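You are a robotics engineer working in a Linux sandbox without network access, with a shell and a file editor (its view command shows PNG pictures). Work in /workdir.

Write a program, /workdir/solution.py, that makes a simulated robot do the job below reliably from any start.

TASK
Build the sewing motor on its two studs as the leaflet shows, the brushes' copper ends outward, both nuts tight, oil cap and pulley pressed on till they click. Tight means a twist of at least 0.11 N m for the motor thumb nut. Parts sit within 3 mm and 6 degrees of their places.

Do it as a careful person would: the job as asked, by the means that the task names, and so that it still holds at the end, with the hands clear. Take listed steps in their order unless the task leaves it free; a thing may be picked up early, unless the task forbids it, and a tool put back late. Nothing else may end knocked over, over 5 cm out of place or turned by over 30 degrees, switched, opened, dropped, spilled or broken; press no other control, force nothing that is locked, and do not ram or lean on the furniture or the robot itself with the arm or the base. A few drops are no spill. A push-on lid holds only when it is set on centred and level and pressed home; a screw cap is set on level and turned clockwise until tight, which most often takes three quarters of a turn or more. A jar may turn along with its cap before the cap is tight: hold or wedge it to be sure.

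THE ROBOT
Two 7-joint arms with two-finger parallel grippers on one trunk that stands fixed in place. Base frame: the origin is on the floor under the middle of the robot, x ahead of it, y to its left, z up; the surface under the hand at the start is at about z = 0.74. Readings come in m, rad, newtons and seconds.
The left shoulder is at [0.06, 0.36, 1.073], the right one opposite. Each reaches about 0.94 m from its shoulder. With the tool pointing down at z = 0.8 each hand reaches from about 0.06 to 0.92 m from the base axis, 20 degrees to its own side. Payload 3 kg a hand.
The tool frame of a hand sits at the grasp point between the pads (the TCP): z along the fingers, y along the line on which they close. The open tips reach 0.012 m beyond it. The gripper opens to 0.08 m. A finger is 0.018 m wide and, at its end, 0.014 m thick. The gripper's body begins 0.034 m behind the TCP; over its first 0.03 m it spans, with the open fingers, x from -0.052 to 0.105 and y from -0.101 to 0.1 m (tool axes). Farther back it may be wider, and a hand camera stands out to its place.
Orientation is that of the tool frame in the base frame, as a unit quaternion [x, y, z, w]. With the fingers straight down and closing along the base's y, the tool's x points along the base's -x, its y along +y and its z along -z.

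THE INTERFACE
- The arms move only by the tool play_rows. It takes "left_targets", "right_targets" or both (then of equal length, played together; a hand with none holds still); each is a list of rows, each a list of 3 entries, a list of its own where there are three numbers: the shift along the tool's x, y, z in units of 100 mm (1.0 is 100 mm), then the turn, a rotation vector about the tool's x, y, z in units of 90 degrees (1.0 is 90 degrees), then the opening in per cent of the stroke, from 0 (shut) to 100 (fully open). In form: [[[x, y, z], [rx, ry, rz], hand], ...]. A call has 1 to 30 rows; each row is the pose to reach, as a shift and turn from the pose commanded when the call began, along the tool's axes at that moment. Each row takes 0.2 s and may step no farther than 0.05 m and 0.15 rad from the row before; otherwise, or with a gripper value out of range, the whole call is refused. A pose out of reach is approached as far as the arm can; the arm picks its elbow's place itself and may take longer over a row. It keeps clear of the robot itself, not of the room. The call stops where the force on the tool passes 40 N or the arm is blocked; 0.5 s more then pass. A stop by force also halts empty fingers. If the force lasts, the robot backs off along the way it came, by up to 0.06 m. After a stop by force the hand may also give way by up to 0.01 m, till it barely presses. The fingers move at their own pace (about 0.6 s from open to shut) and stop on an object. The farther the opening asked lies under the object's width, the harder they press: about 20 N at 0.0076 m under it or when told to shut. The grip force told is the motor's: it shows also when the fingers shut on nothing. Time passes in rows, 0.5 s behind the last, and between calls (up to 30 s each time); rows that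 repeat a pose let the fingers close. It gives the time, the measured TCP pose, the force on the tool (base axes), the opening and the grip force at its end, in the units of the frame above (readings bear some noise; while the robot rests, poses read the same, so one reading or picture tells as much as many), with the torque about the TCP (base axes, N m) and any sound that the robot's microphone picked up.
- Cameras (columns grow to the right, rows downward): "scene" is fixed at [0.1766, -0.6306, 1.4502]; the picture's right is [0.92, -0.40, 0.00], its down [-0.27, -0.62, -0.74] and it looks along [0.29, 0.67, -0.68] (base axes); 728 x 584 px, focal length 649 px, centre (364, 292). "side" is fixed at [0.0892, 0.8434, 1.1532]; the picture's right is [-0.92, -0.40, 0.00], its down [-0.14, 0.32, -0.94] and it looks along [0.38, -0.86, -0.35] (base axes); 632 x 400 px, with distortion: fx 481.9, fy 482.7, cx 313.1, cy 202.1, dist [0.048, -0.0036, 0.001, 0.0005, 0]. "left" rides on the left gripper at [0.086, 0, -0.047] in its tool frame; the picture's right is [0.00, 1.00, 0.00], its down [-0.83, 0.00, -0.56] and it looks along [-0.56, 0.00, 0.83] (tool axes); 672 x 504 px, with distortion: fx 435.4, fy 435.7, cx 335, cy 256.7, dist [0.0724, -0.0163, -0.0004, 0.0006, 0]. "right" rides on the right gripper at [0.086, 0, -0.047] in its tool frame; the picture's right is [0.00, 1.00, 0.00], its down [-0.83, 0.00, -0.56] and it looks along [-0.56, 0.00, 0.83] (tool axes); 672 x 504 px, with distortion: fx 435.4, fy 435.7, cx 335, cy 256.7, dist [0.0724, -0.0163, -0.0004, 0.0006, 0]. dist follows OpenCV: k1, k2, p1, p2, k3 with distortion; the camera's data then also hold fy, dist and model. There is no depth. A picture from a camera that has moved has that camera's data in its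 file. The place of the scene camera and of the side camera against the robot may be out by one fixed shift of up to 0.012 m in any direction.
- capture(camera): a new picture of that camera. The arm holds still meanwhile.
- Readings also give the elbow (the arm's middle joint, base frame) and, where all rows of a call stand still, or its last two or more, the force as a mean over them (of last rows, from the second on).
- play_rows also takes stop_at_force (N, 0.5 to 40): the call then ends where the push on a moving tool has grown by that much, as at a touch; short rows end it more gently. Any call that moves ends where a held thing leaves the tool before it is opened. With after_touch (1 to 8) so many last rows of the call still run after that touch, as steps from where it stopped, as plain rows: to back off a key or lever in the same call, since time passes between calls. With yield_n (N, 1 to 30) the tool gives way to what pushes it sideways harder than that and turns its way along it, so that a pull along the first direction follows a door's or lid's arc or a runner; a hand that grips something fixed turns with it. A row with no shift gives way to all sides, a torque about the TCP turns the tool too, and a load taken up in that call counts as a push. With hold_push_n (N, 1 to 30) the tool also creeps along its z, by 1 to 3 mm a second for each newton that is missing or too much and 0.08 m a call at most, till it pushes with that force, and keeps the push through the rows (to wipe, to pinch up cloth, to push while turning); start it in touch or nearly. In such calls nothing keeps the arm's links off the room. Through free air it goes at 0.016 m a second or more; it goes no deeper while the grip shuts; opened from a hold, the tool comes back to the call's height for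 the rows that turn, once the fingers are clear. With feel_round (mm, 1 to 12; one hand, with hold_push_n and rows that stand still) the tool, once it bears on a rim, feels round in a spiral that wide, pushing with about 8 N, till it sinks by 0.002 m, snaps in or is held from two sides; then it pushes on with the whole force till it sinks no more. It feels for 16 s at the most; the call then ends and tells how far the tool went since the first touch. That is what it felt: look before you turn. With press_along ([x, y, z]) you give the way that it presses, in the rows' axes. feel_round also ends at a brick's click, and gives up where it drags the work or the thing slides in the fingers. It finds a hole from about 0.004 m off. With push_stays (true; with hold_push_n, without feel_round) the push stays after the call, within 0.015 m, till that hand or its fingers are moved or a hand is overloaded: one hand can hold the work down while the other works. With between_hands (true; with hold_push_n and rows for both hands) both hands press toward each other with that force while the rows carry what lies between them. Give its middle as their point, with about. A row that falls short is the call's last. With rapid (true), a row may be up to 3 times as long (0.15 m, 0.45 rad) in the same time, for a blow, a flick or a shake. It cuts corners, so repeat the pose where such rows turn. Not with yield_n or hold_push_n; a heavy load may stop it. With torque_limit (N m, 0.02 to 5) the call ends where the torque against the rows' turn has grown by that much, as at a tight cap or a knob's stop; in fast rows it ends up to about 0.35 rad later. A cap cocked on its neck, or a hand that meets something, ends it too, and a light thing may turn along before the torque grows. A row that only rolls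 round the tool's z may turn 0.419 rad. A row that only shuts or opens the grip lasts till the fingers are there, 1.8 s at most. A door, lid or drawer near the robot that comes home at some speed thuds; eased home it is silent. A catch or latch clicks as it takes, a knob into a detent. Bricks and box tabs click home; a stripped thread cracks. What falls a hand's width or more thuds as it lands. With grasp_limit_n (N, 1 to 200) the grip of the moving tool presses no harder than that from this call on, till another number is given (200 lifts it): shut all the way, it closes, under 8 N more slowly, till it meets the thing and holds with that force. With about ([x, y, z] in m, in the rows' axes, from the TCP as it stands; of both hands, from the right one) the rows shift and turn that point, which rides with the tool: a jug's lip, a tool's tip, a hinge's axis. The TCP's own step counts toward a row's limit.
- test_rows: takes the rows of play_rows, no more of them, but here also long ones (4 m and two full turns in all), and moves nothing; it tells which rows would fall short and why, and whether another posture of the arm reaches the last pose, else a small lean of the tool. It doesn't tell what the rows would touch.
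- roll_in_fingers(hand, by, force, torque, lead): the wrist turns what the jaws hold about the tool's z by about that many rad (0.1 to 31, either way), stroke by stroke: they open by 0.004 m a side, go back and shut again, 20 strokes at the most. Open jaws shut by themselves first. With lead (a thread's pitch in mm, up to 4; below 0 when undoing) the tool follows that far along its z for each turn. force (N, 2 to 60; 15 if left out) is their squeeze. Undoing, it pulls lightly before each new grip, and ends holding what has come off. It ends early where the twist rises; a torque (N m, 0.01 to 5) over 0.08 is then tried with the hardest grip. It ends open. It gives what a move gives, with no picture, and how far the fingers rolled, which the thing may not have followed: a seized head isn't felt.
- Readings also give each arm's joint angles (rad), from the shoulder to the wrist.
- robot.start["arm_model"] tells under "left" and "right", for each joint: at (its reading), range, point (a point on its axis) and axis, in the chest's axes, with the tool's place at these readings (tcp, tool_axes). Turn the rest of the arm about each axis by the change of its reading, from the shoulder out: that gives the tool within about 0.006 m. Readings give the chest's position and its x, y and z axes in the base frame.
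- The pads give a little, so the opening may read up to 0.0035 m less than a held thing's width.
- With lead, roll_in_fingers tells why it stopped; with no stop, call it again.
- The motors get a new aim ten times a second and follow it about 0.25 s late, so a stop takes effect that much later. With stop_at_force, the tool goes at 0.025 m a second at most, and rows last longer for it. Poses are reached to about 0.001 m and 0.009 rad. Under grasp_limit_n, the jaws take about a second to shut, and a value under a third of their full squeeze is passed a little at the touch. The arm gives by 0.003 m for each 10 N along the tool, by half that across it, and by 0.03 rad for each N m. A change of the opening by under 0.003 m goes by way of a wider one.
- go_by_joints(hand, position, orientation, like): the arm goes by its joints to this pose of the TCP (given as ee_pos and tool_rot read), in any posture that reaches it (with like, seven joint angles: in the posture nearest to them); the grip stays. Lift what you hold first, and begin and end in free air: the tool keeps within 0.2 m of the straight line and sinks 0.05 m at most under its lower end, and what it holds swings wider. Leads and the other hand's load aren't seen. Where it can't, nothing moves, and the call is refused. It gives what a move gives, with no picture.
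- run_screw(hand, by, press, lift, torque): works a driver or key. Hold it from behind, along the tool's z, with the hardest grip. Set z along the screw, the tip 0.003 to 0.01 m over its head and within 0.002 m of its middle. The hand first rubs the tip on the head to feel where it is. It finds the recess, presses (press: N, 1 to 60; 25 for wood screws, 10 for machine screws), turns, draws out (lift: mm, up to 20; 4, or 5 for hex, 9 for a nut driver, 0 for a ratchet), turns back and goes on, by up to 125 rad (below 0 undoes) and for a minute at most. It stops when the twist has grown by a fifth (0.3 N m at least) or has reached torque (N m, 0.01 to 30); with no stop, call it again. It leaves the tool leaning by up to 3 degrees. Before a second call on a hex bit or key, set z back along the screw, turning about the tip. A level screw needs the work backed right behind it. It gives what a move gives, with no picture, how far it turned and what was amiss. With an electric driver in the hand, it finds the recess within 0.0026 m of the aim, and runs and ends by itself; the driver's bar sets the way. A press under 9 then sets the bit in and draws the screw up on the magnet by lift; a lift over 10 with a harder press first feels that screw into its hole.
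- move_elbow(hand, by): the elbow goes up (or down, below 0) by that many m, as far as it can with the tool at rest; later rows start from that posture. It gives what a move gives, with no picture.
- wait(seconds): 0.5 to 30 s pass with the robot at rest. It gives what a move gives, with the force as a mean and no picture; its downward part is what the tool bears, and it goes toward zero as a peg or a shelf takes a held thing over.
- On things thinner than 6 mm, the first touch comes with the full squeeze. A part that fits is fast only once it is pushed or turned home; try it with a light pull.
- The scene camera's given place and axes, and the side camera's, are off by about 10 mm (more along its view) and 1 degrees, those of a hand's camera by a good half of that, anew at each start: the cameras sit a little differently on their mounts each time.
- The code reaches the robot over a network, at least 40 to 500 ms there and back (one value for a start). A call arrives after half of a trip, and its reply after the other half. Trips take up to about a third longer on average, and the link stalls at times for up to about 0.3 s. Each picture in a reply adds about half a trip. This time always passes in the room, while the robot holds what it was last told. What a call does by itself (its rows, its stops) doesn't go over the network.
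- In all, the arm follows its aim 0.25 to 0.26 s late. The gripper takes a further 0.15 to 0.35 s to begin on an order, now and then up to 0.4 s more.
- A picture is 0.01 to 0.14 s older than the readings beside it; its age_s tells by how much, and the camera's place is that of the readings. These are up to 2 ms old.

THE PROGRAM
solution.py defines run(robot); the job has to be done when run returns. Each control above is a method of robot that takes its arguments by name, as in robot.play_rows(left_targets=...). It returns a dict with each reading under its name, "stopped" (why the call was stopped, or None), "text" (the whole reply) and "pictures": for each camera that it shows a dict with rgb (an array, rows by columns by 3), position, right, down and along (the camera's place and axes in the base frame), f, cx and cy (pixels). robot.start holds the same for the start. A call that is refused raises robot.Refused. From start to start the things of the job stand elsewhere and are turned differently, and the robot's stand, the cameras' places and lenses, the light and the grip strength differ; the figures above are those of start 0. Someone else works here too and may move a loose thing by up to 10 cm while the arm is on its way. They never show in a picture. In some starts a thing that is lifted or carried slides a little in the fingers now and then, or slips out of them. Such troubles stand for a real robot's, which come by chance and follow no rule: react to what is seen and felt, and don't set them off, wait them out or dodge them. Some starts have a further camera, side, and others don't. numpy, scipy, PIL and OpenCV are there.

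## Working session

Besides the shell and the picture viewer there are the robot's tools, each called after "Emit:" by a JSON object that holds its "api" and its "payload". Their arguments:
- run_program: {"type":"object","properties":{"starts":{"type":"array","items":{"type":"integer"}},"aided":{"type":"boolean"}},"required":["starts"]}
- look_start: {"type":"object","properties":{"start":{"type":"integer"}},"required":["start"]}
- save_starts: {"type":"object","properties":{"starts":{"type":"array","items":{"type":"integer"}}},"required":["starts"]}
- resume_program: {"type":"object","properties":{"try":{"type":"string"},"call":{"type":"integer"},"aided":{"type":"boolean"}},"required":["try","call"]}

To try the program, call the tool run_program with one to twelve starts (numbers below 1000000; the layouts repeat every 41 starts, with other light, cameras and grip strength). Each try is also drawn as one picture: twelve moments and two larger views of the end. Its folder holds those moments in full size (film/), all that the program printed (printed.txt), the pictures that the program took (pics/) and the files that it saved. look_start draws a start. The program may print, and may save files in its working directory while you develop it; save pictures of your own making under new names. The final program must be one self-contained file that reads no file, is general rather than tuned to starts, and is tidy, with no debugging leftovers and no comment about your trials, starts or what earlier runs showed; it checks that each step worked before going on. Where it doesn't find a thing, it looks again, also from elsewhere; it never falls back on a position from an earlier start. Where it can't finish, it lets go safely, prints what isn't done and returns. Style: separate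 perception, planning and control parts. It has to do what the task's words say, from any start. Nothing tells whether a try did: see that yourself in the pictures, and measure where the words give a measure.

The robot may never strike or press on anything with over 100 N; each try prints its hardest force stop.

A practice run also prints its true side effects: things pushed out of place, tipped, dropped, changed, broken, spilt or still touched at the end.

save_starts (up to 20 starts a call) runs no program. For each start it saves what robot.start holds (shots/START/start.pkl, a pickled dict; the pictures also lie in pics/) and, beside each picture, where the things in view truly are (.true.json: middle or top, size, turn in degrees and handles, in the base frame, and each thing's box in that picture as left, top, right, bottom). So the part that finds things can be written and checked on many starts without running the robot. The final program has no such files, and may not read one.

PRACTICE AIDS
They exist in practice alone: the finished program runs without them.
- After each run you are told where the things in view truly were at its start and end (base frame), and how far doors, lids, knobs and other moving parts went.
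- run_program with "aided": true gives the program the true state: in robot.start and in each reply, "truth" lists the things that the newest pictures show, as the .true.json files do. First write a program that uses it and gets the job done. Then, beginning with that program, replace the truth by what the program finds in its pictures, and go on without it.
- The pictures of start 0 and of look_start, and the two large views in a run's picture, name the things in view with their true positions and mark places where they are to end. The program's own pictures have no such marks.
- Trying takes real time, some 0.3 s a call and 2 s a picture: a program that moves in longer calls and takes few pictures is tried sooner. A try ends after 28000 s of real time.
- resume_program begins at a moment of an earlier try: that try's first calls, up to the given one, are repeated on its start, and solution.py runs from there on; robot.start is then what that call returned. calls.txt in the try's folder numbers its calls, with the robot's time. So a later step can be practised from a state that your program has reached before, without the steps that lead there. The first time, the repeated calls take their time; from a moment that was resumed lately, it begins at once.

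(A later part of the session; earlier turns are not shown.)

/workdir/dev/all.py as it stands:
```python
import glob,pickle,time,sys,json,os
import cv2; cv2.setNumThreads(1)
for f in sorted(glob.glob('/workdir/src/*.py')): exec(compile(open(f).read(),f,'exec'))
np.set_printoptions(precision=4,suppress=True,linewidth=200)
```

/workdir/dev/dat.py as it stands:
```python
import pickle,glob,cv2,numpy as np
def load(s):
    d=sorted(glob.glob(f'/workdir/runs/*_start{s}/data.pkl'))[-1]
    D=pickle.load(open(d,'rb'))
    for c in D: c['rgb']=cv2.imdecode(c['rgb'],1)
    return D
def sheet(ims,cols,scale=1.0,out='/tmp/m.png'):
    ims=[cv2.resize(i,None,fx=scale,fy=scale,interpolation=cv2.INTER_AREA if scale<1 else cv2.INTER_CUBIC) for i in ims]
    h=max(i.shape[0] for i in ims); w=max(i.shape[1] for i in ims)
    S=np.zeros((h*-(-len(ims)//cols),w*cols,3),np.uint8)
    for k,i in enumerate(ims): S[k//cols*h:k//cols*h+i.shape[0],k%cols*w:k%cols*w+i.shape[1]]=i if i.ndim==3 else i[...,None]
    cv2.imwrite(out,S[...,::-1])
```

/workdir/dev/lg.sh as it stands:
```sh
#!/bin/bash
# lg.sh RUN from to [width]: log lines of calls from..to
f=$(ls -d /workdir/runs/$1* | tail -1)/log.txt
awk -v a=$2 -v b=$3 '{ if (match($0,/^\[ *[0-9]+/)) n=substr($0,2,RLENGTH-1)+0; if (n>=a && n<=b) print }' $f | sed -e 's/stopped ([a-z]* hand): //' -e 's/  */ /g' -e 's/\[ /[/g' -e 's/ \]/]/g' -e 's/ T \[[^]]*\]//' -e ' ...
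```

```bash
cd /workdir; bash dev/lg.sh 036_start184 260 380 220;  grep found runs/036_start184/log.txt | cut -c1-130; cat dev/p0.py
```

```text
[261 427] refresh 1 views: missing ['carbon brush'] new []
[264 432] refresh 2 views: missing ['carbon brush'] new []
[268 440] refresh 3 views: missing [] new ['carbon brush at [568.1 246.7 5.9] tilt 0 yaw -36 m0.51 truth-[-0.1 0.3 0.1] tilt0']
[268 440] == second brush real 897
[268 440] plan right carbon brush lean -0 head 144 c3.5 open+14 
[275 458] resight None moved 
[275 458] > refute
[275 458] > look_near
[279 464] refresh 1 views: missing ['carbon brush'] new []
[284 476] refresh 2 views: missing ['carbon brush'] new []
[288 483] refresh 3 views: missing ['carbon brush'] new []
[288 483] > uncover
[295 497] resight armature at [538.3 298.7 16.9] tilt 90 yaw -58 m0.47 truth-[-0.3 1.3 0.1] tilt90 moved [-0.4 -1.1 0.]
[302 506] gripped w33.4 in hand [-43.7 -0.1 29.3] vs [-43.9 0.4 28.8] m0.32 grip 37.2 truth-[-0.1 0.4 0.6] tilt90
[303 508] > set_down
[305 510] REFUSED go_by_joints it found no way there; nothing moved {'position': array([0.47, 0.3 , 0.9]), 'like': array([-0.14, 0.46, 0.09, 2.01, 0.38, 1.66, 0.31]), 'orientation': array([-0.22, 0.83, -0.13, -0.49])}
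[310 517] load m0.72 w33.4 SLID [1.3 -0. -1.5] 0.2 deg truth-[-0.7 -0.5 -0.8] tilt0
[313 520] load m0.72 w33.4 truth-[-0.6 0.3 -1.3] tilt0
[313 520] > let_go
[315 524] . z53.9 F [0.2 -0.2 0.9] stopped in row 5 (left hand): FORCE; lies on the row's line, as far along as th
[315 524] pushed True in 1 short 1.1 F [0.2 -0.2 0.9]
[317 526] > look_near
[322 531] refresh 1 views: missing ['carbon brush'] new []
[325 536] refresh 2 views: missing ['carbon brush'] new []
[328 544] refresh 3 views: missing ['carbon brush'] new []
[328 544] > look_everywhere
[353 585] refresh 8 views: missing [] new ['carbon brush at [561.8 -364.9 -9.1] tilt 90 yaw -81 m0.24 truth-[-190.8 444.9 60.1] tilt0']
[353 585] == second brush real 1106
[353 585] second brush: no way to take the carbon brush
[353 585] > look_near
[356 595] refresh 1 views: missing ['carbon brush'] new []
[359 603] refresh 2 views: missing ['carbon brush'] new []
[362 616] refresh 3 views: missing [] new ['carbon brush at [511.6 -375.4 -6.1] tilt 0 yaw 3 m0.30 truth-[-140.6 455.4 57.1] tilt0']
[362 616] == second brush real 1184
[362 616] second brush: no way to take the carbon brush
[362 616] > look_near
[365 643] refresh 1 views: missing ['carbon brush'] new ['oil cap at [548.5 -367.9 4.9] tilt 90 yaw 93 m0.49 truth-[-195.5 16.9 0.1] tilt0']
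[368 654] refresh 2 views: missing ['carbon brush'] new ['oil cap at [353.1 -350.6 5.] tilt 0 yaw -1 m0.60 truth-[-0.1 -0.4 -0.] tilt0']
[371 671] refresh 3 views: missing [] new ['carbon brush at [523.8 -365.6 -6.1] tilt 0 yaw -45 m0.25 truth-[-152.8 445.6 57.1] tilt0']
[371 671] == second brush real 1294
[371 671] second brush: no way to take the carbon brush
[371 671] > look_near
[374 698] refresh 1 views: missing ['carbon brush'] new ['upper shield at [562. -379.4 14.8] tilt 90 yaw -0 m0.47 truth-[-49. 430.4 -2.8] tilt0']
[377 706] refresh 2 views: missing ['carbon brush'] new []
[380 718] refresh 3 views: missing ['carbon brush'] new ['upper shield at [573.2 -360.3 26.8] tilt 90 yaw 180 m0.24 truth-[-60.2 411.3 -14.8] tilt0']
[380 718] > look_everywhere
[  63  100]   found motor base at [386.   72.1  73.1] tilt 0 yaw 63 m0.00 truth-[ 0.  -0.1 -0.1] tilt0
[  63  100]   found field stack at [498.9 153.6  23.8] tilt 0 yaw 2 m0.59 truth-[0.1 0.4 0.2] tilt0
[  63  100]   found armature at [538.7 299.8  16.9] tilt 90 yaw -58 m0.40 truth-[-0.7  0.2  0.1] tilt90
[  63  100]   found upper shield at [512.8  51.1  12.3] tilt 0 yaw 139 m0.56 truth-[ 0.2 -0.1 -0.3] tilt0
[  63  100]   found brush plate at [271.6 359.2   8. ] tilt 0 yaw 2 m0.60 truth-[ 0.4 -0.2  0. ] tilt0
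[  63  100]   found oil cap at [ 353.1 -350.9    5. ] tilt 0 yaw 0 m0.63 truth-[-0.1 -0.1 -0. ] tilt0
[  63  100]   found bearing bush at [ 525.6 -273.9    7. ] tilt 0 yaw -2 m0.61 truth-[ 0.4 -0.1 -0. ] tilt0
[  63  100]   found bearing bush at [286.8  10.    7. ] tilt 0 yaw 0 m0.59 truth-[ 0.2 -0.  -0. ] tilt0
[  63  100]   found thumb nut at [ 397.  -193.8    7. ] tilt 0 yaw -0 m0.58 
[  63  100]   found thumb nut at [236.7  18.   -5. ] tilt 0 yaw 0 m0.56 
[  63  100]   found carbon brush at [344.2 323.7   5.9] tilt 0 yaw -104 m0.47 truth-[-0.2 -0.7  0.1] tilt0
[  63  100]   found pulley at [ 291.4 -275.5    7.9] tilt 0 yaw 0 m0.43 
[ 305  510] REFUSED go_by_joints it found no way there; nothing moved {'position': array([0.47, 0.3 , 0.9 ]), 'like': array([-0.14
[ 493  903] second brush: it isn't to be found
exec(open('/workdir/dev/all.py').read()); sys.path.insert(0,'/workdir/dev')
from dat import *
TR=pickle.load(open('/workdir/dev/truth.pkl','rb'))
def views_of(s,mounts=None):
    cams={h:Camera(h) for h in ('left','right')}; V=[]
    if mounts:
        for h in cams: cams[h].mount=mounts[h]
    for c in load(s):
        v=View(c,cams[c['hand']],c['tcp'][:3,3],c['width']); v.tag=c['tag']; v.of=c.get('of'); v.truth=c['truth']; V.append(v)
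    return cams,V
def tget(s,n): return [t for t in TR[s] if n in t['name']]
def tboard(s): return frame(np.array(tget(s,'fan')[0]['centre'])*[1,1,0]+[0.015,0.125,BOARD_Z])
def tbase(s):
    b=tget(s,'lower')[0]; return upright([*b['centre'][:2],BOARD_Z],b['yaw']*DEG)
def draw(v,items,zoom=1,box=None,gamma=0.7,screens=()):
    im=(255*(v.rgb/255.)**gamma).astype(np.uint8)
    im[cv2.morphologyEx(v.usable,cv2.MORPH_GRADIENT,np.ones((2,2),np.uint8))>0]=(0,255,255)
    o=np.zeros(2)
    if box is not None:
        c,r=box; o=np.round(np.array(c)-r); im=cv2.warpAffine(im,np.array([[1,0,-o[0]],[0,1,-o[1]]],float),(2*r,2*r))
    im=cv2.resize(im,None,fx=zoom,fy=zoom,interpolation=cv2.INTER_CUBIC)
    for sh,T in items:
        O=Outline.of(v,sh,T,screens,most=3000)
        if len(O.points)<2: continue
        s=O.support(T)
        for p,w in zip(O.placed(T)[0],s): cv2.circle(im,tuple(np.round(((p-o+0.5)*zoom-0.5)*8).astype(int)),6,(0,255,0) if w>0.3 else (255,0,255),-1,cv2.LINE_AA,3)
    return im
CAL=pickle.load(open('/workdir/dev/cal.pkl','rb')) if os.path.exists('/workdir/dev/cal.pkl') else {}
def calviews(s):
    cams,V=views_of(s,CAL[s]['mounts'])
    for v,T in zip(V,CAL[s]['tools']): v.tool=T
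    return cams,V
def nearviews(name):
    C=pickle.load(open('/workdir/dev/near.pkl','rb')); out=[]
    for s,i,t,f,png,m,h in C[[k for k in C if name in k][0]]:
        v=View.__new__(View); v.__dict__.update(f); v.rgb=cv2.imdecode(png,1); v.camera=Camera(h); v.camera.mount=m; v.mask_fingers(); v.s=s; v.of=t; out.append(v)
    return out
```

```bash
cd /workdir; bash dev/lg.sh 036_start155 690 793 170 | grep -v '~'; echo; bash dev/lg.sh 036_start168 62 110 170; echo; bash dev/lg.sh 036_start184 63 260 170 | grep -v -E 'miss\(|load m|pushed'
```

```text
[698 1275] seated thumb nut at [579.8 64.4 141.6] tilt 1 yaw 11 m0.67 off [0.2 -0. -0.3]
[698 1275] == second nut real 2639
[698 1275] plan right thumb nut lean -0 head -139 c2.3 open+14 PUT lean 0 tilt 180 at [611.7 -158.7]
[703 1292] resight thumb nut at [758.4 -217.4 -5.] tilt 180 yaw -180 m0.47 moved [0.2 0.1 -0.]
[703 1292] == second nut real 2660
[703 1292] plan right thumb nut lean 0 head 142 c1.7 open+14 PUT lean 0 tilt 180 at [611.7 -158.7]
[708 1305] resight thumb nut at [758.6 -217.2 -5.] tilt 180 yaw -180 m0.43 moved [0.3 0.1 0.]
[708 1305] == second nut real 2678
[708 1305] plan right thumb nut lean -0 head -140 c1.7 open+14 PUT lean 0 tilt 180 at [611.7 -158.7]
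[713 1317] resight thumb nut at [758.5 -217.4 -5.] tilt 180 yaw -180 m0.45 moved [-0.2 -0.2 0.]
[713 1317] == second nut real 2696
[713 1317] plan right thumb nut lean 0 head -138 c1.6 open+14 PUT lean 0 tilt 180 at [611.7 -158.7]
[716 1325] resight thumb nut at [758.3 -217.5 -5.] tilt 180 yaw 180 m0.49 moved [-0.2 -0.1 -0.]
[716 1325] == second nut real 2707
[716 1325] plan right thumb nut lean -0 head -133 c1.6 open+14 PUT lean 0 tilt 180 at [611.7 -158.7]
[719 1332] resight thumb nut at [758.4 -217.5 -5.] tilt 180 yaw -180 m0.42 moved [0.1 -0. 0.]
[719 1332] == second nut real 2717
[719 1332] plan right thumb nut lean -0 head -136 c1.6 open+14 PUT lean 0 tilt 180 at [611.7 -158.7]
[722 1339] resight thumb nut at [758.4 -217.4 -5.] tilt 180 yaw 180 m0.47 moved [-0.1 0.1 0.]
[728 1349] gripped w16.9 in hand [0.2 0. -0.1] vs [0.2 -0.4 0.] m0.42 grip 32.6 
[729 1351] > set_down
[734 1357] load m0.51 w16.9 
[734 1357] > let_go
[736 1362] . z13.9 F [-0.2 0.3 0.] stopped in row 8 (right hand): FORCE; lies on the row's line, as far along as t
[738 1366] == second nut real 2760
[738 1366] plan right thumb nut lean 47 head -136 c6.7 open+14 PUT lean -29 tilt 104 at [558.5 -198.7]
[742 1373] resight bearing bush at [611.3 -158.3 7.] tilt 0 yaw 2 m0.46 truth-[-56.3 218.3 25.] tilt0 moved [-0.5 0.4 0.1]
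[742 1373] > look_everywhere
[769 1419] refresh 8 views: missing ['thumb nut'] new []
[769 1419] > uncover
[769 1419] > look_everywhere

[62 87] found motor base at [479. 72. 73.1] tilt 0 yaw 144 m0.00 truth-[-0. -0. -0.1] tilt0
[62 87] found field stack at [400.8 215.8 23.8] tilt 0 yaw 128 m0.67 truth-[0.2 0.2 0.2] tilt0
[62 87] found armature at [413.1 405.3 16.9] tilt 90 yaw 57 m0.44 truth-[-0.1 -0.3 0.1] tilt90
[62 87] found upper shield at [594.7 -232.5 8.4] tilt 15 yaw 126 m0.47 truth-[0.3 0.5 -0.4] tilt13
[62 87] found brush plate at [481.9 -79.9 8.] tilt 0 yaw 98 m0.63 truth-[0.1 -0.1 0.] tilt0
[62 87] found thumb nut at [526.9 -239.9 7.] tilt 0 yaw 0 m0.67 
[62 87] found bearing bush at [236.8 273.9 -5.] tilt 0 yaw 0 m0.65 truth-[0.2 0.1 -0.] tilt0
[62 87] found oil cap at [369. 37.1 5.] tilt 0 yaw 1 m0.62 truth-[-0. -0.1 -0.] tilt0
[62 87] found pulley at [344.2 -344.5 -4.1] tilt 180 yaw 180 m0.61 
[62 87] found carbon brush at [464.3 424.4 5.9] tilt 0 yaw 72 m0.58 truth-[-0.3 0.6 0.1] tilt0
[62 87] found bearing bush at [241.7 -173. -5.] tilt 0 yaw -0 m0.48 truth-[-4.7 447. -0.] tilt0
[62 87] found carbon brush at [290.5 135.7 5.9] tilt 0 yaw -112 m0.46 truth-[0.5 0.3 0.1] tilt0
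[62 87] found thumb nut at [338.2 500.4 -5.] tilt 180 yaw -179 m0.37 
[62 87] == lower bush real 337
[62 87] plan left bearing bush lean -0 head 15 c1.1 open+14 
[68 128] resight thumb nut at [243.8 -172.7 -5.] tilt 0 yaw 0 m0.48 moved [2.1 0.3 -0.1]
[68 128] == lower bush real 369
[68 128] plan right bearing bush lean -20 head -30 c3.9 open+14 PUT lean -20 tilt 0 at [481.9 -178.8]
[75 143] resight bearing bush at [236.8 273.9 -5.] tilt 0 yaw 0 m0.61 truth-[0.2 0.1 -0.] tilt0 moved [-0. 0.1 0.]
[81 150] gripped w15.1 in hand [8.4 -0. 13.7] vs [8.4 -0.1 13.9] m0.48 grip 35.4 truth-[0.3 0.2 -0.2] tilt0
[82 152] > set_down
[87 159] load m0.65 w15.1 truth-[-0.3 0.2 -0.6] tilt0
[87 159] > let_go
[89 163] . z15.9 F [0.5 0.2 0.1] stopped in row 8 (right hand): FORCE; lies on the row's line, as far along as t
[91 165] == lower bush real 433
[91 165] plan right bearing bush lean -0 head 15 c0.2 open+14 
[94 168] resight bearing bush at [482. -179. 7.] tilt 0 yaw 0 m0.60 truth-[-0. 0. -0.] tilt0 moved [0.1 -0.2 0.]
[100 175] gripped w14.3 in hand [1.3 -0.1 21.1] vs [1.3 0. 21.2] m0.42 grip 34.8 truth-[-0. -0.1 -0.1] tilt0
[105 182] load m0.63 w14.3 truth-[-0. -0.1 0.1] tilt0
[105 182] miss(tool) [0.2 0.2] z194.0 pose-aim [-0.4 0. 0.5] base [479.1 71.9] 143.91 m0.53 F [-0.11 -0.1 0.01]
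[107 190] pushed True in 1 short 0.5 F [-0.6 -1.2 -0.3]
[109 191] load m0.48 w14.3 truth-[0.3 0.5 0.] tilt0
[109 191] miss(tool) [-1.1 -0.] z59.1 pose-aim [0.3 -0.1 -0.6] base [478.9 72.2] 144.03 m0.39 F [0.03 0.03 -0.17]

[63 100] found motor base at [386. 72.1 73.1] tilt 0 yaw 63 m0.00 truth-[0. -0.1 -0.1] tilt0
[63 100] found field stack at [498.9 153.6 23.8] tilt 0 yaw 2 m0.59 truth-[0.1 0.4 0.2] tilt0
[63 100] found armature at [538.7 299.8 16.9] tilt 90 yaw -58 m0.40 truth-[-0.7 0.2 0.1] tilt90
[63 100] found upper shield at [512.8 51.1 12.3] tilt 0 yaw 139 m0.56 truth-[0.2 -0.1 -0.3] tilt0
[63 100] found brush plate at [271.6 359.2 8.] tilt 0 yaw 2 m0.60 truth-[0.4 -0.2 0.] tilt0
[63 100] found oil cap at [353.1 -350.9 5.] tilt 0 yaw 0 m0.63 truth-[-0.1 -0.1 -0.] tilt0
[63 100] found bearing bush at [525.6 -273.9 7.] tilt 0 yaw -2 m0.61 truth-[0.4 -0.1 -0.] tilt0
[63 100] found bearing bush at [286.8 10. 7.] tilt 0 yaw 0 m0.59 truth-[0.2 -0. -0.] tilt0
[63 100] found thumb nut at [397. -193.8 7.] tilt 0 yaw -0 m0.58 
[63 100] found thumb nut at [236.7 18. -5.] tilt 0 yaw 0 m0.56 
[63 100] found carbon brush at [344.2 323.7 5.9] tilt 0 yaw -104 m0.47 truth-[-0.2 -0.7 0.1] tilt0
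[63 100] found pulley at [291.4 -275.5 7.9] tilt 0 yaw 0 m0.43 
[63 100] == lower bush real 369
[63 100] plan right bearing bush lean -0 head -47 c0.2 open+14 
[67 136] resight bearing bush at [526.1 -273.7 7.] tilt 0 yaw -2 m0.70 truth-[-0.1 -0.3 -0.] tilt0 moved [0.5 0.2 0.]
[74 144] gripped w14.4 in hand [1. -0.1 20.8] vs [1. 0.7 21.2] m0.55 grip 36.7 truth-[0.3 0.2 -0.4] tilt0
[115 198] seated bearing bush at [386. 71.7 32.3] tilt 1 yaw 63 m0.44 truth-[0. 0.3 -0.3] tilt0 off [0.1 -0. 0.3]
[115 198] == lower wick real 500
[115 198] plan right oil wick lean 0 head -105 c0.5 open+14 
[119 203] resight oil wick at [330.1 226.4 9.4] tilt 0 yaw -5 m0.67 truth-[-0.1 -0.4 -0.4] tilt0 moved [0.3 0.3 -0.]
[125 211] gripped w26.4 in hand [0.6 -0. 14.] vs [0.6 -0.2 14.5] m0.38 grip 37.0 truth-[0.1 -0.4 0.1] tilt0
[145 239] seated oil wick at [385.9 72.1 35.7] tilt 1 yaw 63 m0.68 truth-[0.1 -0.1 -0.7] tilt0 off [-0.1 0.1 0.7]
[145 239] == brush plate real 576
[145 239] plan right brush plate lean -20 head -48 c3.3 open+12 PUT lean -20 tilt 0 at [521.9 -128.8]
[149 247] resight brush plate at [272. 359.1 8.] tilt 0 yaw 2 m0.51 truth-[-0. -0.1 0.] tilt0 moved [0.4 -0.2 0.]
[155 255] gripped w66.8 in hand [6.8 -0.3 14.2] vs [6.8 -0.3 14.3] m0.48 grip 36.2 truth-[0. -0.1 -0.1] tilt0
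[156 257] > set_down
[161 266] > let_go
[163 270] . z16.2 F [0.4 0.2 0.2] stopped in row 8 (right hand): FORCE; lies on the row's line, as far along as t
[165 273] == brush plate real 642
[165 273] plan right brush plate lean 0 head -118 c0.4 open+14 
[170 281] resight brush plate at [521.5 -133. 8.] tilt 0 yaw 63 m0.49 truth-[-0.5 0. 0.] tilt0 moved [-0.3 -4.2 0.]
[176 290] gripped w53.4 in hand [0.6 -0. 13.] vs [0.6 -0.4 13.3] m0.43 grip 36.8 truth-[-0.2 -0.2 -0.3] tilt0
[194 318] seated brush plate at [386.5 72.1 49.9] tilt 0 yaw 63 m0.48 truth-[0.5 -0.1 0.1] tilt0 off [0.5 0.3 -0.1]
[194 318] == first brush real 721
[194 318] plan right carbon brush lean -0 head -104 c1.2 open+14 
[198 324] resight carbon brush at [344.4 323.5 5.9] tilt 0 yaw -104 m0.41 truth-[-0.4 -0.5 0.1] tilt0 moved [0.2 -0.2 0.]
[204 332] gripped w14.6 in hand [0.8 0.3 17.4] vs [0.8 -0.6 17.9] m0.32 grip 36.9 truth-[0.6 0.3 -0.4] tilt0
[225 366] seated carbon brush at [370.7 79.6 50.9] tilt 1 yaw 64 m0.53 truth-[0.3 0.4 0.1] tilt0 off [-0. 0.3 0.2]
[225 366] > look_everywhere
[251 410] refresh 8 views: missing [] new ['carbon brush at [568.4 246.6 5.9] tilt 0 yaw -38 m0.46 truth-[-0.4 0.4 0.1] tilt0']
[251 410] == second brush real 855
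[251 410] plan left carbon brush lean -0 head 142 c2.2 open+14 
[256 420] resight None moved 
[256 420] > refute
[256 420] > look_near
```

```bash
cd /workdir; export OMP_NUM_THREADS=1 OPENBLAS_NUM_THREADS=1; cat dev/build.sh; cat dev/t33.py; python dev/lk.py 036_start184 256 275 268 198
```

```text
#!/bin/bash
# build.sh [dev [extra.py]] : concatenates src (and the hooks) into solution.py
cd /workdir; cat src/*.py > solution.py
if [ "$1" = dev ]; then cat dev/hooks.py $2 >> solution.py; fi
python -c "import ast;ast.parse(open('solution.py').read())" && wc -l solution.py
exec(open('/workdir/dev/lk.py').read().split("if __name__")[0])
def crop(v,p,items,r=45,zoom=4): return draw(v,items,zoom,(v.project(np.array(p)),r))
if __name__=='__main__':
  ims=[]
  for run,n,p in [('036_start128',606,(237.4,-45.9,-5)),('036_start128',611,(237.7,-146.2,-5)),('036_start128',618,(237.7,-146.2,-5)),('036_start128',748,(237.4,-45.9,-5)),('036_start167',772,(459.7,140.5,7))]:
    v=look(run,n); p=np.array(p)*MM+Z*BOARD_Z
    ims.append(crop(v,p,[],40,3))
    for rest in (UP,DOWN):
        K=copy.copy(NUT); K.rests=(rest,)
        s=best_at(v.room,[v],K,p,v,[],0.014); print(n,desc(s),'edge %.2f'%edge_merit([v],s)); ims.append(crop(v,p,[(s.shape,s.pose)],40,3))
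    s=best_at(v.room,[v],BUSH,p,v,[],0.014); print(n,desc(s)); ims.append(crop(v,p,[(s.shape,s.pose)],40,3))
  sheet(ims,4,1.0)
```

View /tmp/m.png

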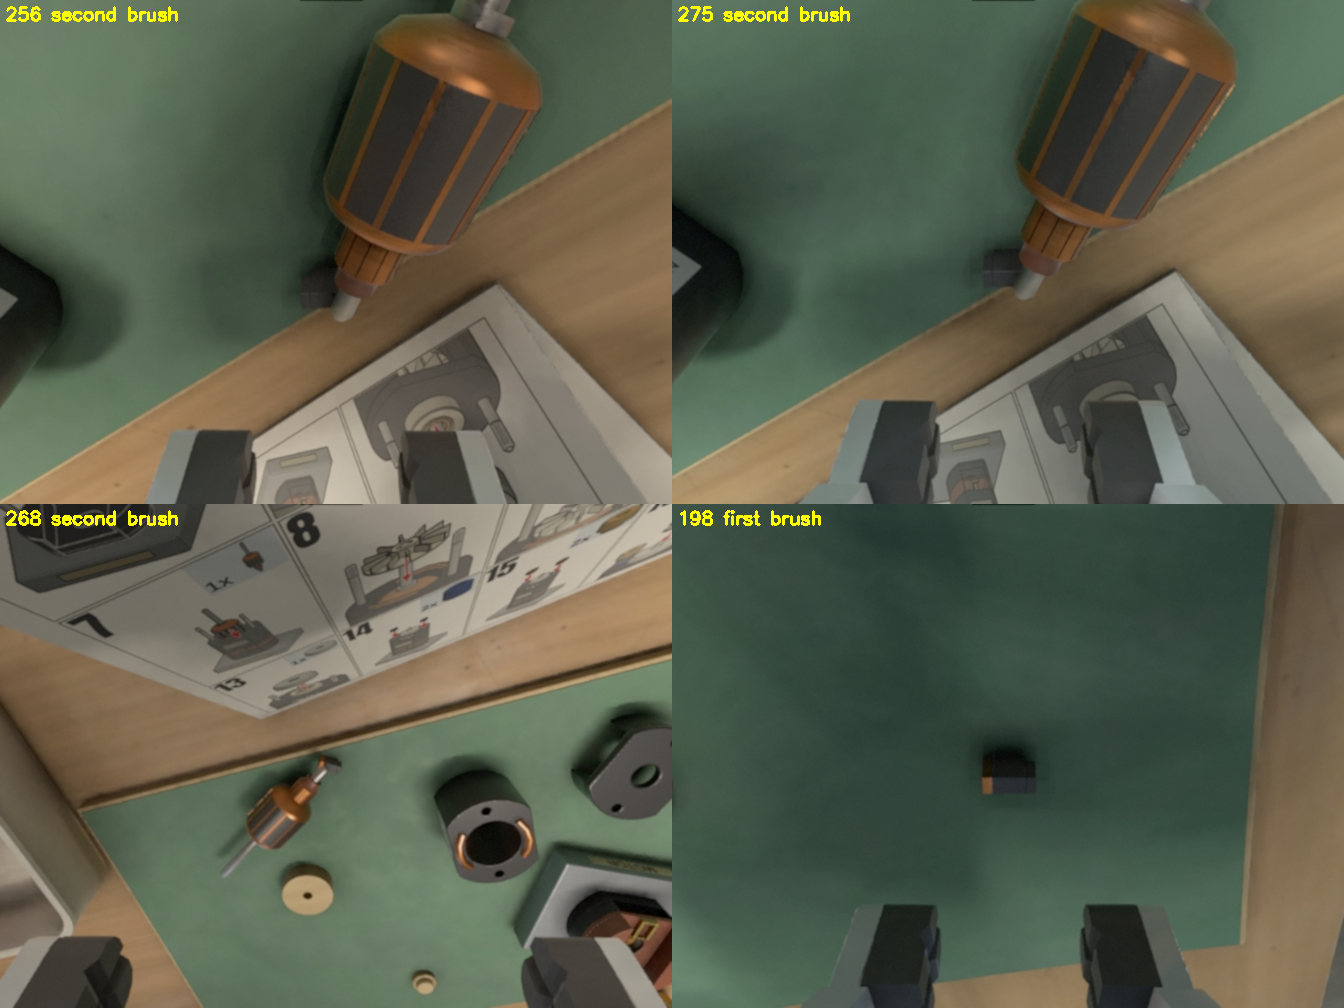

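```bash
cd /workdir; cat src/d_view.py; sed -n 100,252p src/b_geom.py
```

```text
# ======================================================================================
# Perception: pictures and edge fitting
# ======================================================================================

CAMERA_PITCH = np.arctan2(0.5618, 0.8273)
CAMERA_MOUNT = frame([0.086, 0, -0.047], turn(Y * -CAMERA_PITCH) @ turn(Z * np.pi / 2))


def tint_gap(tints, colours):
    """How far each tint lies from the nearest of the named colours."""
    gaps = []
    for a, b in np.array([PALETTE[name] for name in colours], float):
        share = np.clip((tints[:, :2] - a) @ (b - a) / np.sum((b - a) ** 2), 0, 1)
        gaps.append(np.linalg.norm(tints[:, :2] - a - np.outer(share, b - a), axis=1))
    return np.min(gaps, axis=0)


class Camera:
    """A hand camera: where it sits in the tool frame, and the gains that take out its colour cast."""

    def __init__(self, side):
        self.side = side
        self.mount = CAMERA_MOUNT
        self.balance = np.ones(3)


class View:
    """One picture from a hand camera, with its lens and the tool pose it was taken from."""

    SECTORS = 8
    SLOPE_STEPS = 512
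    RIM = 80

    def __init__(self, picture, camera, tcp, opening):
        self.rgb = np.asarray(picture["rgb"])
        self.camera, self.opening = camera, opening
        axes = Rotation.from_matrix(np.array([picture["right"], picture["down"], picture["along"]], float).T)
        self.read_tool = frame(tcp, axes.as_matrix() @ CAMERA_MOUNT[:3, :3].T)
        self.tool = self.read_tool
        self.focal = np.array([picture["f"], picture.get("fy", picture["f"])])
        self.centre = np.array([picture["cx"], picture["cy"]])
        self.dist = np.array(picture.get("dist", np.zeros(5)), float)
        self.mask_fingers()

    def mask_fingers(self):
        """Marks as usable all of the picture but its rim and the fingers."""
        self.usable = np.zeros(self.rgb.shape[:2], np.uint8)
        self.usable[4:-3, 3:-3] = 1
        for corners in box_corners(hand_boxes(self.opening)[:3]).reshape(-1, 8, 3):
            hull = cv2.convexHull(self.project(corners, self.camera.mount).astype(np.int32))
            cv2.fillConvexPoly(self.usable, hull, 0)

    @property
    def pose(self):
        """The camera's frame: x right, y down, z along."""
        return self.tool @ self.camera.mount

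    @property
    def eye(self):
        return self.pose[:3, 3]

    def project(self, points, pose=None):
        P = apply(inverse(self.pose if pose is None else pose), points)
        x, y = np.moveaxis(np.clip(P[..., :2] / np.maximum(P[..., 2:], 1e-3), -1.5, 1.5), -1, 0)
        k1, k2, p1, p2, k3 = self.dist
        r2 = x * x + y * y
        gain = 1 + r2 * (k1 + r2 * (k2 + r2 * k3))
        return np.stack([x * gain + 2 * p1 * x * y + p2 * (r2 + 2 * x * x),
                         y * gain + 2 * p2 * x * y + p1 * (r2 + 2 * y * y)], -1) * self.focal + self.centre

    def on_plane(self, pixels, z):
        K = np.array([[self.focal[0], 0, self.centre[0]], [0, self.focal[1], self.centre[1]], [0, 0, 1]])
        flat = cv2.undistortPoints(np.array(pixels, float).reshape(-1, 1, 2), K, self.dist).reshape(-1, 2)
        rays = np.c_[flat, np.ones(len(flat))] @ self.pose[:3, :3].T
        return self.eye + rays * ((z - self.eye[2]) / np.minimum(rays[:, 2:], -1e-3))

    def scale_at(self, point):
        """Pixels per metre."""
        return self.focal[0] / max((point - self.eye) @ self.pose[:3, 2], 0.02)

    @staticmethod
    def sample(image, pixels):
        pixels = np.asarray(pixels, np.float32)
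        flat = pixels.reshape(-1, 2)
        padded = np.zeros((max(1, -(-len(flat) // 256)) * 256, 2), np.float32)
        padded[:len(flat)] = flat
        out = cv2.remap(image, padded.reshape(-1, 256, 2), None, cv2.INTER_LINEAR)
        return out.reshape((-1,) + image.shape[2:])[:len(flat)].reshape(pixels.shape[:-1] + image.shape[2:])

    def shows(self, pixels):
        return self.sample(self.usable, pixels) > 0

    def tints(self, pixels):
        """The colours at these pixels as log(red / green), log(blue / green) and log(green)."""
        r, g, b = np.log(self.sample(self.rgb, pixels) * self.camera.balance + 6).T
        return np.c_[r - g, b - g, g]

    def colour_share(self, points, colours):
        """How many of the points show one of the colours rather than the board, the table or some other."""
        pixels = self.project(points)
        tints = self.tints(pixels[self.shows(pixels)])
        own, ground = tint_gap(tints, colours), tint_gap(tints, ["board", "table"])
        return np.sum((own < 0.17) & (own < ground + 0.02) | (tints[:, 2] > 5.4) & (ground > 0.12)) / max(len(tints), 1)

    def slopes(self):
        """How the colour changes along the rows and down the columns; about SLOPE_STEPS at a plain edge."""
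        smooth = cv2.GaussianBlur(self.rgb.astype(np.float32), (0, 0), 0.7)
        scale = 0.045 * (cv2.GaussianBlur(smooth.mean(2), (0, 0), 6) + 45)[..., None]
        return [(cv2.Scharr(smooth, cv2.CV_32F, *d) * (self.SLOPE_STEPS / 32) / scale).astype(np.int16) for d in ((1, 0), (0, 1))]

    def edge_strength(self, pixels, normals):
        gx, gy = (self.sample(g, pixels) / np.float32(self.SLOPE_STEPS) for g in self.slopes)
        nx, ny = normals[..., :1], normals[..., 1:]
        across = np.sum((gx * nx + gy * ny) ** 2, -1)
        along = np.sum((gy * nx - gx * ny) ** 2, -1)
        return np.sqrt(np.maximum(across - 2 * along, 0) / 3)

    def edge_maps(self):
        """For each direction of an edge's normal: how surely such an edge runs near each pixel (0 to 255), within a rim."""
        gx, gy = (g / np.float32(self.SLOPE_STEPS) for g in self.slopes)
        xx, xy, yy = ((a * b).sum(2) for a, b in ((gx, gx), (gx, gy), (gy, gy)))
        maps = []
        for angle in np.arange(self.SECTORS) * np.pi / self.SECTORS:
            c, s = np.float32(np.cos(angle)), np.float32(np.sin(angle))
            across = c * c * xx + 2 * c * s * xy + s * s * yy
            strength = np.sqrt(np.maximum(3 * across - 2 * (xx + yy), 0) / 3)
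            maps.append(cv2.GaussianBlur(np.clip(strength - 0.2, 0, 1), (0, 0), 1.0) * 255)
        return np.pad(np.array(maps, np.uint8), [(0, 0), (self.RIM, self.RIM), (self.RIM, self.RIM)])


class Outline:
    """The edges of a shape that one view should show, and where the picture has them."""

    def __init__(self, view, edges):
        self.view = view
        self.points, self.ways = edges[:, :3], edges[:, 3:]

    @classmethod
    def of(cls, view, shape, pose, screens=(), most=500):
        """Leaves out what the picture doesn't hold and what the parts in screens hide."""
        edges = shape.seen_edges(apply(inverse(pose), view.eye))
        edges = edges[view.shows(view.project(apply(pose, edges[:, :3])))]
        edges = edges[::1 + len(edges) // most]
        for other in screens:
            to_other = inverse(other.pose)
            edges = edges[~other.shape.hides(apply(to_other @ pose, edges[:, :3]), apply(to_other, view.eye))]
        return cls(view, edges)

    def placed(self, pose):
        pixels, ahead = self.view.project(apply(pose, [self.points, self.points + 1e-4 * self.ways]))
        ways = unit(ahead - pixels)
        return pixels, np.c_[-ways[:, 1], ways[:, 0]]

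    def slide(self, pose, reach):
        """The shift within reach pixels that lays the outline best on the picture's edges, and its merit."""
        pixels, normals = self.placed(pose)
        maps, reach = self.view.edge_maps, min(reach, View.RIM - 20)
        sectors = np.round(np.arctan2(normals[:, 1], normals[:, 0]) / np.pi * len(maps)).astype(int) % len(maps)
        windows = np.lib.stride_tricks.sliding_window_view(maps, (2 * reach + 1,) * 2, axis=(1, 2))
        u, v = np.round(pixels).astype(int).T + View.RIM - reach
        ok = (u >= 0) & (v >= 0) & (u < windows.shape[2]) & (v < windows.shape[1])
        total = windows[sectors[ok], v[ok], u[ok]].sum(0, dtype=np.uint32)
        v, u = np.unravel_index(total.argmax(), total.shape)
        return np.array([u, v]) - reach, total.max() / (255 * max(len(pixels), 1))

    def match(self, pose, reach):
        """For each edge point: its normal, how far along it the picture's edge lies (pixels), and a weight."""
        pixels, normals = self.placed(pose)
        steps = np.arange(-reach - 1, reach + 1.01, 0.5)
        S = self.view.edge_strength(pixels[:, None] + steps[:, None] * normals[:, None], normals[:, None])
        peak = (S[:, 1:-1] >= S[:, :-2]) & (S[:, 1:-1] > S[:, 2:])
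        merit = peak * S[:, 1:-1] / (S[:, 1:-1] + 1) * np.exp(-(steps[1:-1] / reach) ** 2)
        rows, k = np.arange(len(S)), merit.argmax(1) + 1
        before, best, after = S[rows, k - 1], S[rows, k], S[rows, k + 1]
        misses = steps[k] + 0.25 * np.clip((before - after) / np.minimum(before - 2 * best + after, -1e-6), -1, 1)
        return normals, misses, np.clip(best - 0.25, 0, 1) * (merit.max(1) > 0)

    def pulls(self, pose, normals):
        """The edge points in the base frame, and how far each goes along its normal per metre that it shifts."""
        points = apply(pose, self.points)
        pixels = self.view.project(points + 1e-6 * np.vstack([np.eye(3), [0, 0, 0]])[:, None])
        return points, np.sum((pixels[:3] - pixels[3]) * normals, -1).T / 1e-6

    def support(self, pose):
        """For each edge point, how well the picture bears it out (0 to 1)."""
        _, misses, weights = self.match(pose, 2)
        return weights * np.exp(-(misses / 1.2) ** 2)


def leverage(points, pulls, centre, axes=np.eye(3)):
    """How edge points answer to a shift and a turn about centre, both told in axes (n x 6)."""
    return np.c_[pulls @ axes, np.cross(points - centre, pulls) @ axes]


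def robust_step(misses, weights, slopes, scale, prior, offset):
    """One Gauss-Newton step that plays down stray edges; prior is each unknown's spread about -offset."""
    step = np.zeros(slopes.shape[1])
    for _ in range(3):
        w = weights / (1 + ((misses - slopes @ step) / scale) ** 2) ** 2
        normal = slopes.T @ (slopes * w[:, None]) + np.diag(1 / prior ** 2)
        step = np.linalg.solve(normal, slopes.T @ (w * misses) - offset / prior ** 2)
    return step
def limb_edges(a, b, at, eye):
    """The two outlines, seen from eye, of the cone between the profile points a and b (radius, z)."""
    (r0, z0), (r1, z1) = a, b
    if abs(z1 - z0) < 2:
        return []
    d = eye[:2] - at
    cosine = (r0 + (r1 - r0) * (eye[2] - z0) / (z1 - z0)) / max(np.linalg.norm(d), 1e-9)
    if abs(cosine) >= 1:
        return []
    angles = np.arctan2(d[1], d[0]) + np.arccos(cosine) * np.array([1, -1])
    return [line_edge([at[0] + r0 * np.cos(t), at[1] + r0 * np.sin(t), z0],
                      [at[0] + r1 * np.cos(t), at[1] + r1 * np.sin(t), z1]) for t in angles]


class Lathe:
    """A closed profile of (radius, z) points turned about a vertical axis; a third entry marks a smooth corner."""

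    plain = False

    def __init__(self, profile, at=(0, 0)):
        self.profile = np.array([p[:2] for p in profile], float)
        self.at = np.array(at, float)
        self.rings = [ring_edge(p[0], p[1], at) for p in profile if len(p) == 2 and p[0] > 0]

    def edges(self, eye):
        out = list(self.rings)
        for a, b in zip(self.profile, self.profile[1:]):
            if b[1] > a[1] and max(a[0], b[0]) > 0:
                out += limb_edges(a, b, self.at, eye)
        return out

    def inside(self, P):
        return in_polygon(self.profile, np.hypot(P[:, 0] - self.at[0], P[:, 1] - self.at[1]), P[:, 2])


class Block:
    """A box, with its corners cut off by a round wall if radius is given, and with bores (x, y, radius, depth).

    A plain one only fills space and shows no edges.
    """

    def __init__(self, x, y, z, radius=None, bores=(), plain=False):
        self.x, self.y, self.z, self.radius, self.bores, self.plain = x, y, z, radius, bores, plain
        edges = []
        for h in z:
            edges += [line_edge([x[0], v, h], [x[1], v, h]) for v in y]
            edges += [line_edge([u, y[0], h], [u, y[1], h]) for u in x]
        corners = list(itertools.product(x, y))
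        if radius:
            edges += [ring_edge(radius, h) for h in z]
            corners += [(s * np.sqrt(radius ** 2 - v * v), v) for v in y for s in (1, -1) if abs(v) < radius]
            corners += [(u, s * np.sqrt(radius ** 2 - u * u)) for u in x for s in (1, -1) if abs(u) < radius]
        edges += [line_edge([u, v, z[0]], [u, v, z[1]]) for u, v in corners]
        for u, v, r, depth in bores:
            edges += [ring_edge(r, z[1], (u, v)), ring_edge(r, z[1] - depth, (u, v))]
        self.fixed = self.within_outline(np.vstack(edges))

    def within_outline(self, E):
        return E[self.in_outline(E, 0.01)]

    def in_outline(self, P, margin=0.0):
        ok = np.ones(len(P), bool)
        for k, (low, high) in enumerate((self.x, self.y, self.z)):
            ok &= (P[:, k] > low - margin) & (P[:, k] < high + margin)
        if self.radius:
            ok &= np.hypot(P[:, 0], P[:, 1]) < self.radius + margin
        return ok

    def edges(self, eye):
        limbs = limb_edges((self.radius, self.z[0]), (self.radius, self.z[1]), np.zeros(2), eye) if self.radius else []
        return [self.fixed] + [self.within_outline(E) for E in limbs]

    def inside(self, P):
        ok = self.in_outline(P)
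        for u, v, r, depth in self.bores:
            ok &= (np.hypot(P[:, 0] - u, P[:, 1] - v) > r) | (P[:, 2] < self.z[1] - depth)
        return ok


class Prism:
    """A closed profile of (y, z) points drawn out from -half to half along x."""

    plain = False

    def __init__(self, profile, half):
        self.profile, self.half = np.array(profile, float), half
        self.fixed = [line_edge([-half, *a], [half, *a]) for a in profile]
        self.fixed += [line_edge([x, *a], [x, *b]) for a, b in zip(profile, profile[1:] + profile[:1]) for x in (half, -half)]

    def edges(self, eye):
        return self.fixed

    def inside(self, P):
        return (np.abs(P[:, 0]) < self.half) & in_polygon(self.profile, P[:, 1], P[:, 2])


class Shape:
    """A part: solids in its own frame. It tells which of its edges a camera sees."""

    SIGHT_STEPS = np.r_[0.4, 0.8, np.cumsum(np.linspace(0.6, 3.5, 64)) + 0.8]

    def __init__(self, *solids):
        self.solids = solids
        self.points = np.vstack([E[:, :3] for s in solids for E in s.edges(np.array([0, 0, 1e6]))]) * MM
        self.low, self.high = self.points.min(0), self.points.max(0)
        self.middle = (self.low + self.high) / 2
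        self.radius = np.linalg.norm(self.points - self.middle, axis=1).max()
        self.volume = np.prod(self.high - self.low)
        self._sketches = {}

    def skin(self):
        """Points spread over the surface, some 3 mm apart."""
        axes = [np.arange(low + 0.3 * MM, high, 3 * MM) for low, high in zip(self.low, self.high)]
        grid = np.stack(np.meshgrid(*axes, indexing="ij"), -1)
        solid = self.inside(grid.reshape(-1, 3)).reshape(grid.shape[:3])
        return np.vstack([self.points[::2], grid[solid & ~ndimage.binary_erosion(solid)]])

    def core(self):
        """Some points that lie well within the outline, from whichever side it is seen."""
        points = self.middle + 0.85 * (self.skin - self.middle)
        return points[np.linspace(0, len(points) - 1, 80).astype(int)]

    def inside(self, points):
        near = np.flatnonzero(np.all((points > self.low) & (points < self.high), axis=1))
        out = np.zeros(len(points), bool)
        P = points[near] / MM
        for solid in self.solids:
            out[near] |= solid.inside(P)
        return out

    def hides(self, points, eye):
        """For each point, whether this shape stands between it and the eye (own frame)."""
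        ways = unit(eye - points)
        skip = np.maximum(0, np.sum((self.middle - points) * ways, axis=1) - self.radius)
        steps = skip[:, None] + self.SIGHT_STEPS[self.SIGHT_STEPS * MM < 2 * self.radius] * MM
        probes = points[:, None] + steps[..., None] * ways[:, None]
        return self.inside(probes.reshape(-1, 3)).reshape(steps.shape).any(axis=1)

    def seen_edges(self, eye):
        E = np.vstack([E for solid in self.solids if not solid.plain for E in solid.edges(eye / MM)])
        E[:, :3] *= MM
        return E[~self.hides(E[:, :3], eye)]

    def sketch(self, eye):
        """Some of the edges seen from about where eye is; cheap enough to try many poses."""
        way = np.round(6 * unit(eye - self.middle))
        key = tuple(way)
        if key not in self._sketches:
            edges = self.seen_edges(self.middle + 0.3 * unit(way + 0.01))
            self._sketches[key] = edges[np.linspace(0, len(edges) - 1, min(len(edges), 140)).astype(int)]
        return self._sketches[key]
```

```bash
cd /workdir; export OMP_NUM_THREADS=1 OPENBLAS_NUM_THREADS=1; grep -h -B6 -A3 -E 'slipped out|has slid' runs/036_start{126,128,155,167,168,183,184}/log.txt | sed -e 's/  */ /g' | cut -c1-150 | head -90; sed -n 1,100p src/b_geom.py | grep -E '^def |^class '; cat src/f_kin.py | grep -E '^def |^class |    def |^[A-Z_]+ ='
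```

```text
[ 60 86] found pulley at [ 248.9 -113.9 -1.1] tilt 90 yaw -176 m0.53 
[ 60 86] == lower bush real 366
[ 60 86] plan right bearing bush lean 0 head 4 c0.8 open+14 
[ 65 122] resight bearing bush at [289. -53. 7.] tilt 0 yaw 4 m0.73 truth-[-0. -0. -0.] tilt0 moved [-0.1 -0. -0. ]
[ 71 129] gripped w14.7 in hand [ 0.4 -0. 20.9] vs [ 0.4 0.1 21.3] m0.58 grip 27.9 truth-[-0. -0.2 -0.4] tilt0
[ 76 136] load m0.69 w14.7 SLID [0.1 0.1 0.8] 1.8 deg truth-[ 0.2 -0.4 -0.4] tilt2
[ 76 136] lower bush: the lower bush has slid in the fingers
[ 76 136] > set_down
[ 80 140] load m0.70 w14.7 truth-[0. 0.3 0.3] tilt0
[ 80 140] > let_go
--
[ 305 449] . play_rows z17.5 F [ 0. -0.4 -0.4] T [0. 0.02 0. ] stopped in row 8 (left hand): FORCE; lies on the row's line, as far along as th
[ 307 452] == second brush real 924
[ 307 452] plan left carbon brush lean 0 head 60 c0.6 open+14 
[ 311 456] resight carbon brush at [ 401.5 -227.2 5.9] tilt 0 yaw 60 m0.62 truth-[-0.5 0.2 0.1] tilt0 moved [-0.4 1.8 0. ]
[ 317 463] gripped w14.9 in hand [ 0.9 0.4 16.3] vs [ 0.9 -0.5 16.5] m0.49 grip 28.1 truth-[-0.2 0.6 -0.1] tilt0
[ 319 467] . go_by_joints z137.6 F [0.2 0.9 1.1] T [-0.08 0.01 0.02] stopped (left hand): the held thing left the tool; the commanded pose is now the 
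[ 320 468] second brush: the carbon brush slipped out
[ 320 468] > look_near
[ 324 473] refresh 1 views: missing [] new ['carbon brush at [ 413.5 -201.7 5.9] tilt 0 yaw 78 m0.53 truth-[ 0.5 -0.3 0.1] tilt0']
[ 324 473] == second brush real 956
--
[ 479 671] resight thrust washer at [ 409.7 -154.8 10.8] tilt 0 yaw -0 m0.66 truth-[ 0.3 -0.2 0.2] tilt0 moved [-0.2 0.2 -0. ]
[ 485 678] gripped w14.8 in hand [-0. 0.1 11.6] vs [-0. 0.5 12.1] m0.38 grip 27.6 truth-[ 0.7 -0.4 -0.3] tilt0
[ 489 683] load m0.36 w14.8 truth-[0.3 0.3 0.2] tilt0
[ 489 683] miss(tool) [-0. -0.5] z185.6 pose-aim [-0.2 0.4 -0.3] base [386.9 68.4] 69.11 m0.47 F [-0.01 -0.06 0. ]
[ 491 686] pushed True in 1 short 0.1 F [-0.6 1.2 0.1]
[ 493 688] load m0.51 w14.8 SLID [ 1.7 -0.1 -1.4] 3.1 deg truth-[-0.2 -1.7 -1.5] tilt0
[ 493 688] thrust washer: the thrust washer has slid in the fingers
[ 494 689] > set_down
[ 498 694] load m0.54 w14.8 truth-[ 0.5 -1.8 -1.8] tilt3
[ 498 694] > let_go
--
[ 680 916] seated stud sleeve at [396.3 93.1 130.5] tilt 2 yaw 70 m0.61 truth-[-0.3 -0.1 -0.5] tilt0 off [0. 0.1 0.5]
[ 680 916] == second sleeve real 1868
[ 680 916] plan left stud sleeve lean 0 head 46 c0.9 open+14 
[ 684 922] resight stud sleeve at [ 330. -269.8 9. ] tilt 0 yaw 3 m0.67 truth-[-0. -0.2 0. ] tilt0 moved [ 0.2 0.4 -0. ]
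[ 690 928] gripped w11.2 in hand [-0.2 0. 15. ] vs [-0.1 -0.6 15.5] m0.54 grip 28.5 truth-[-0.5 0.2 -0.4] tilt0
[ 694 933] load m0.63 w10.8 SLID [-1.4 -0. 1.7] 1.8 deg truth-[0.5 1.8 1.1] tilt0
[ 694 933] second sleeve: the second sleeve has slid in the fingers
[ 694 933] > set_down
[ 697 937] load m0.67 w10.8 truth-[0.6 0.9 0.4] tilt2
[ 697 937] > let_go
def unit(v):
def turn(vector):
def turn_vector(R):
def frame(p=(0, 0, 0), R=None):
def upright(p, yaw=0.0):
def inverse(T):
def apply(T, points):
def shifted(T, by):
def nudged(T, step):
def gap_between(A, B):
def yaw_of(T):
def tilt_of(T):
def wrap(angle, period=2 * np.pi):
def swing(a, b):
def in_polygon(polygon, x, y):
def line_edge(a, b, pitch=1.5):
def ring_edge(radius, z, at=(0, 0), pitch=1.5):
def limb_edges(a, b, at, eye):
LEAST_SLACK = 0.06
ANY_HEADING = np.arange(4) * np.pi / 2
def grip_axes(heading, lean=0.0):
class Chain:
    def __init__(self, model, chest):
    def links(self, Q):
    def tools(self, Q):
    def solve(self, poses, Q, rounds=25, ease=0.0):
    def slack(self, Q):
    def seeds(self, pose):
    def balls(self, Q):
    def postures(self, poses, now):
    def follows(self, poses, Q):
```

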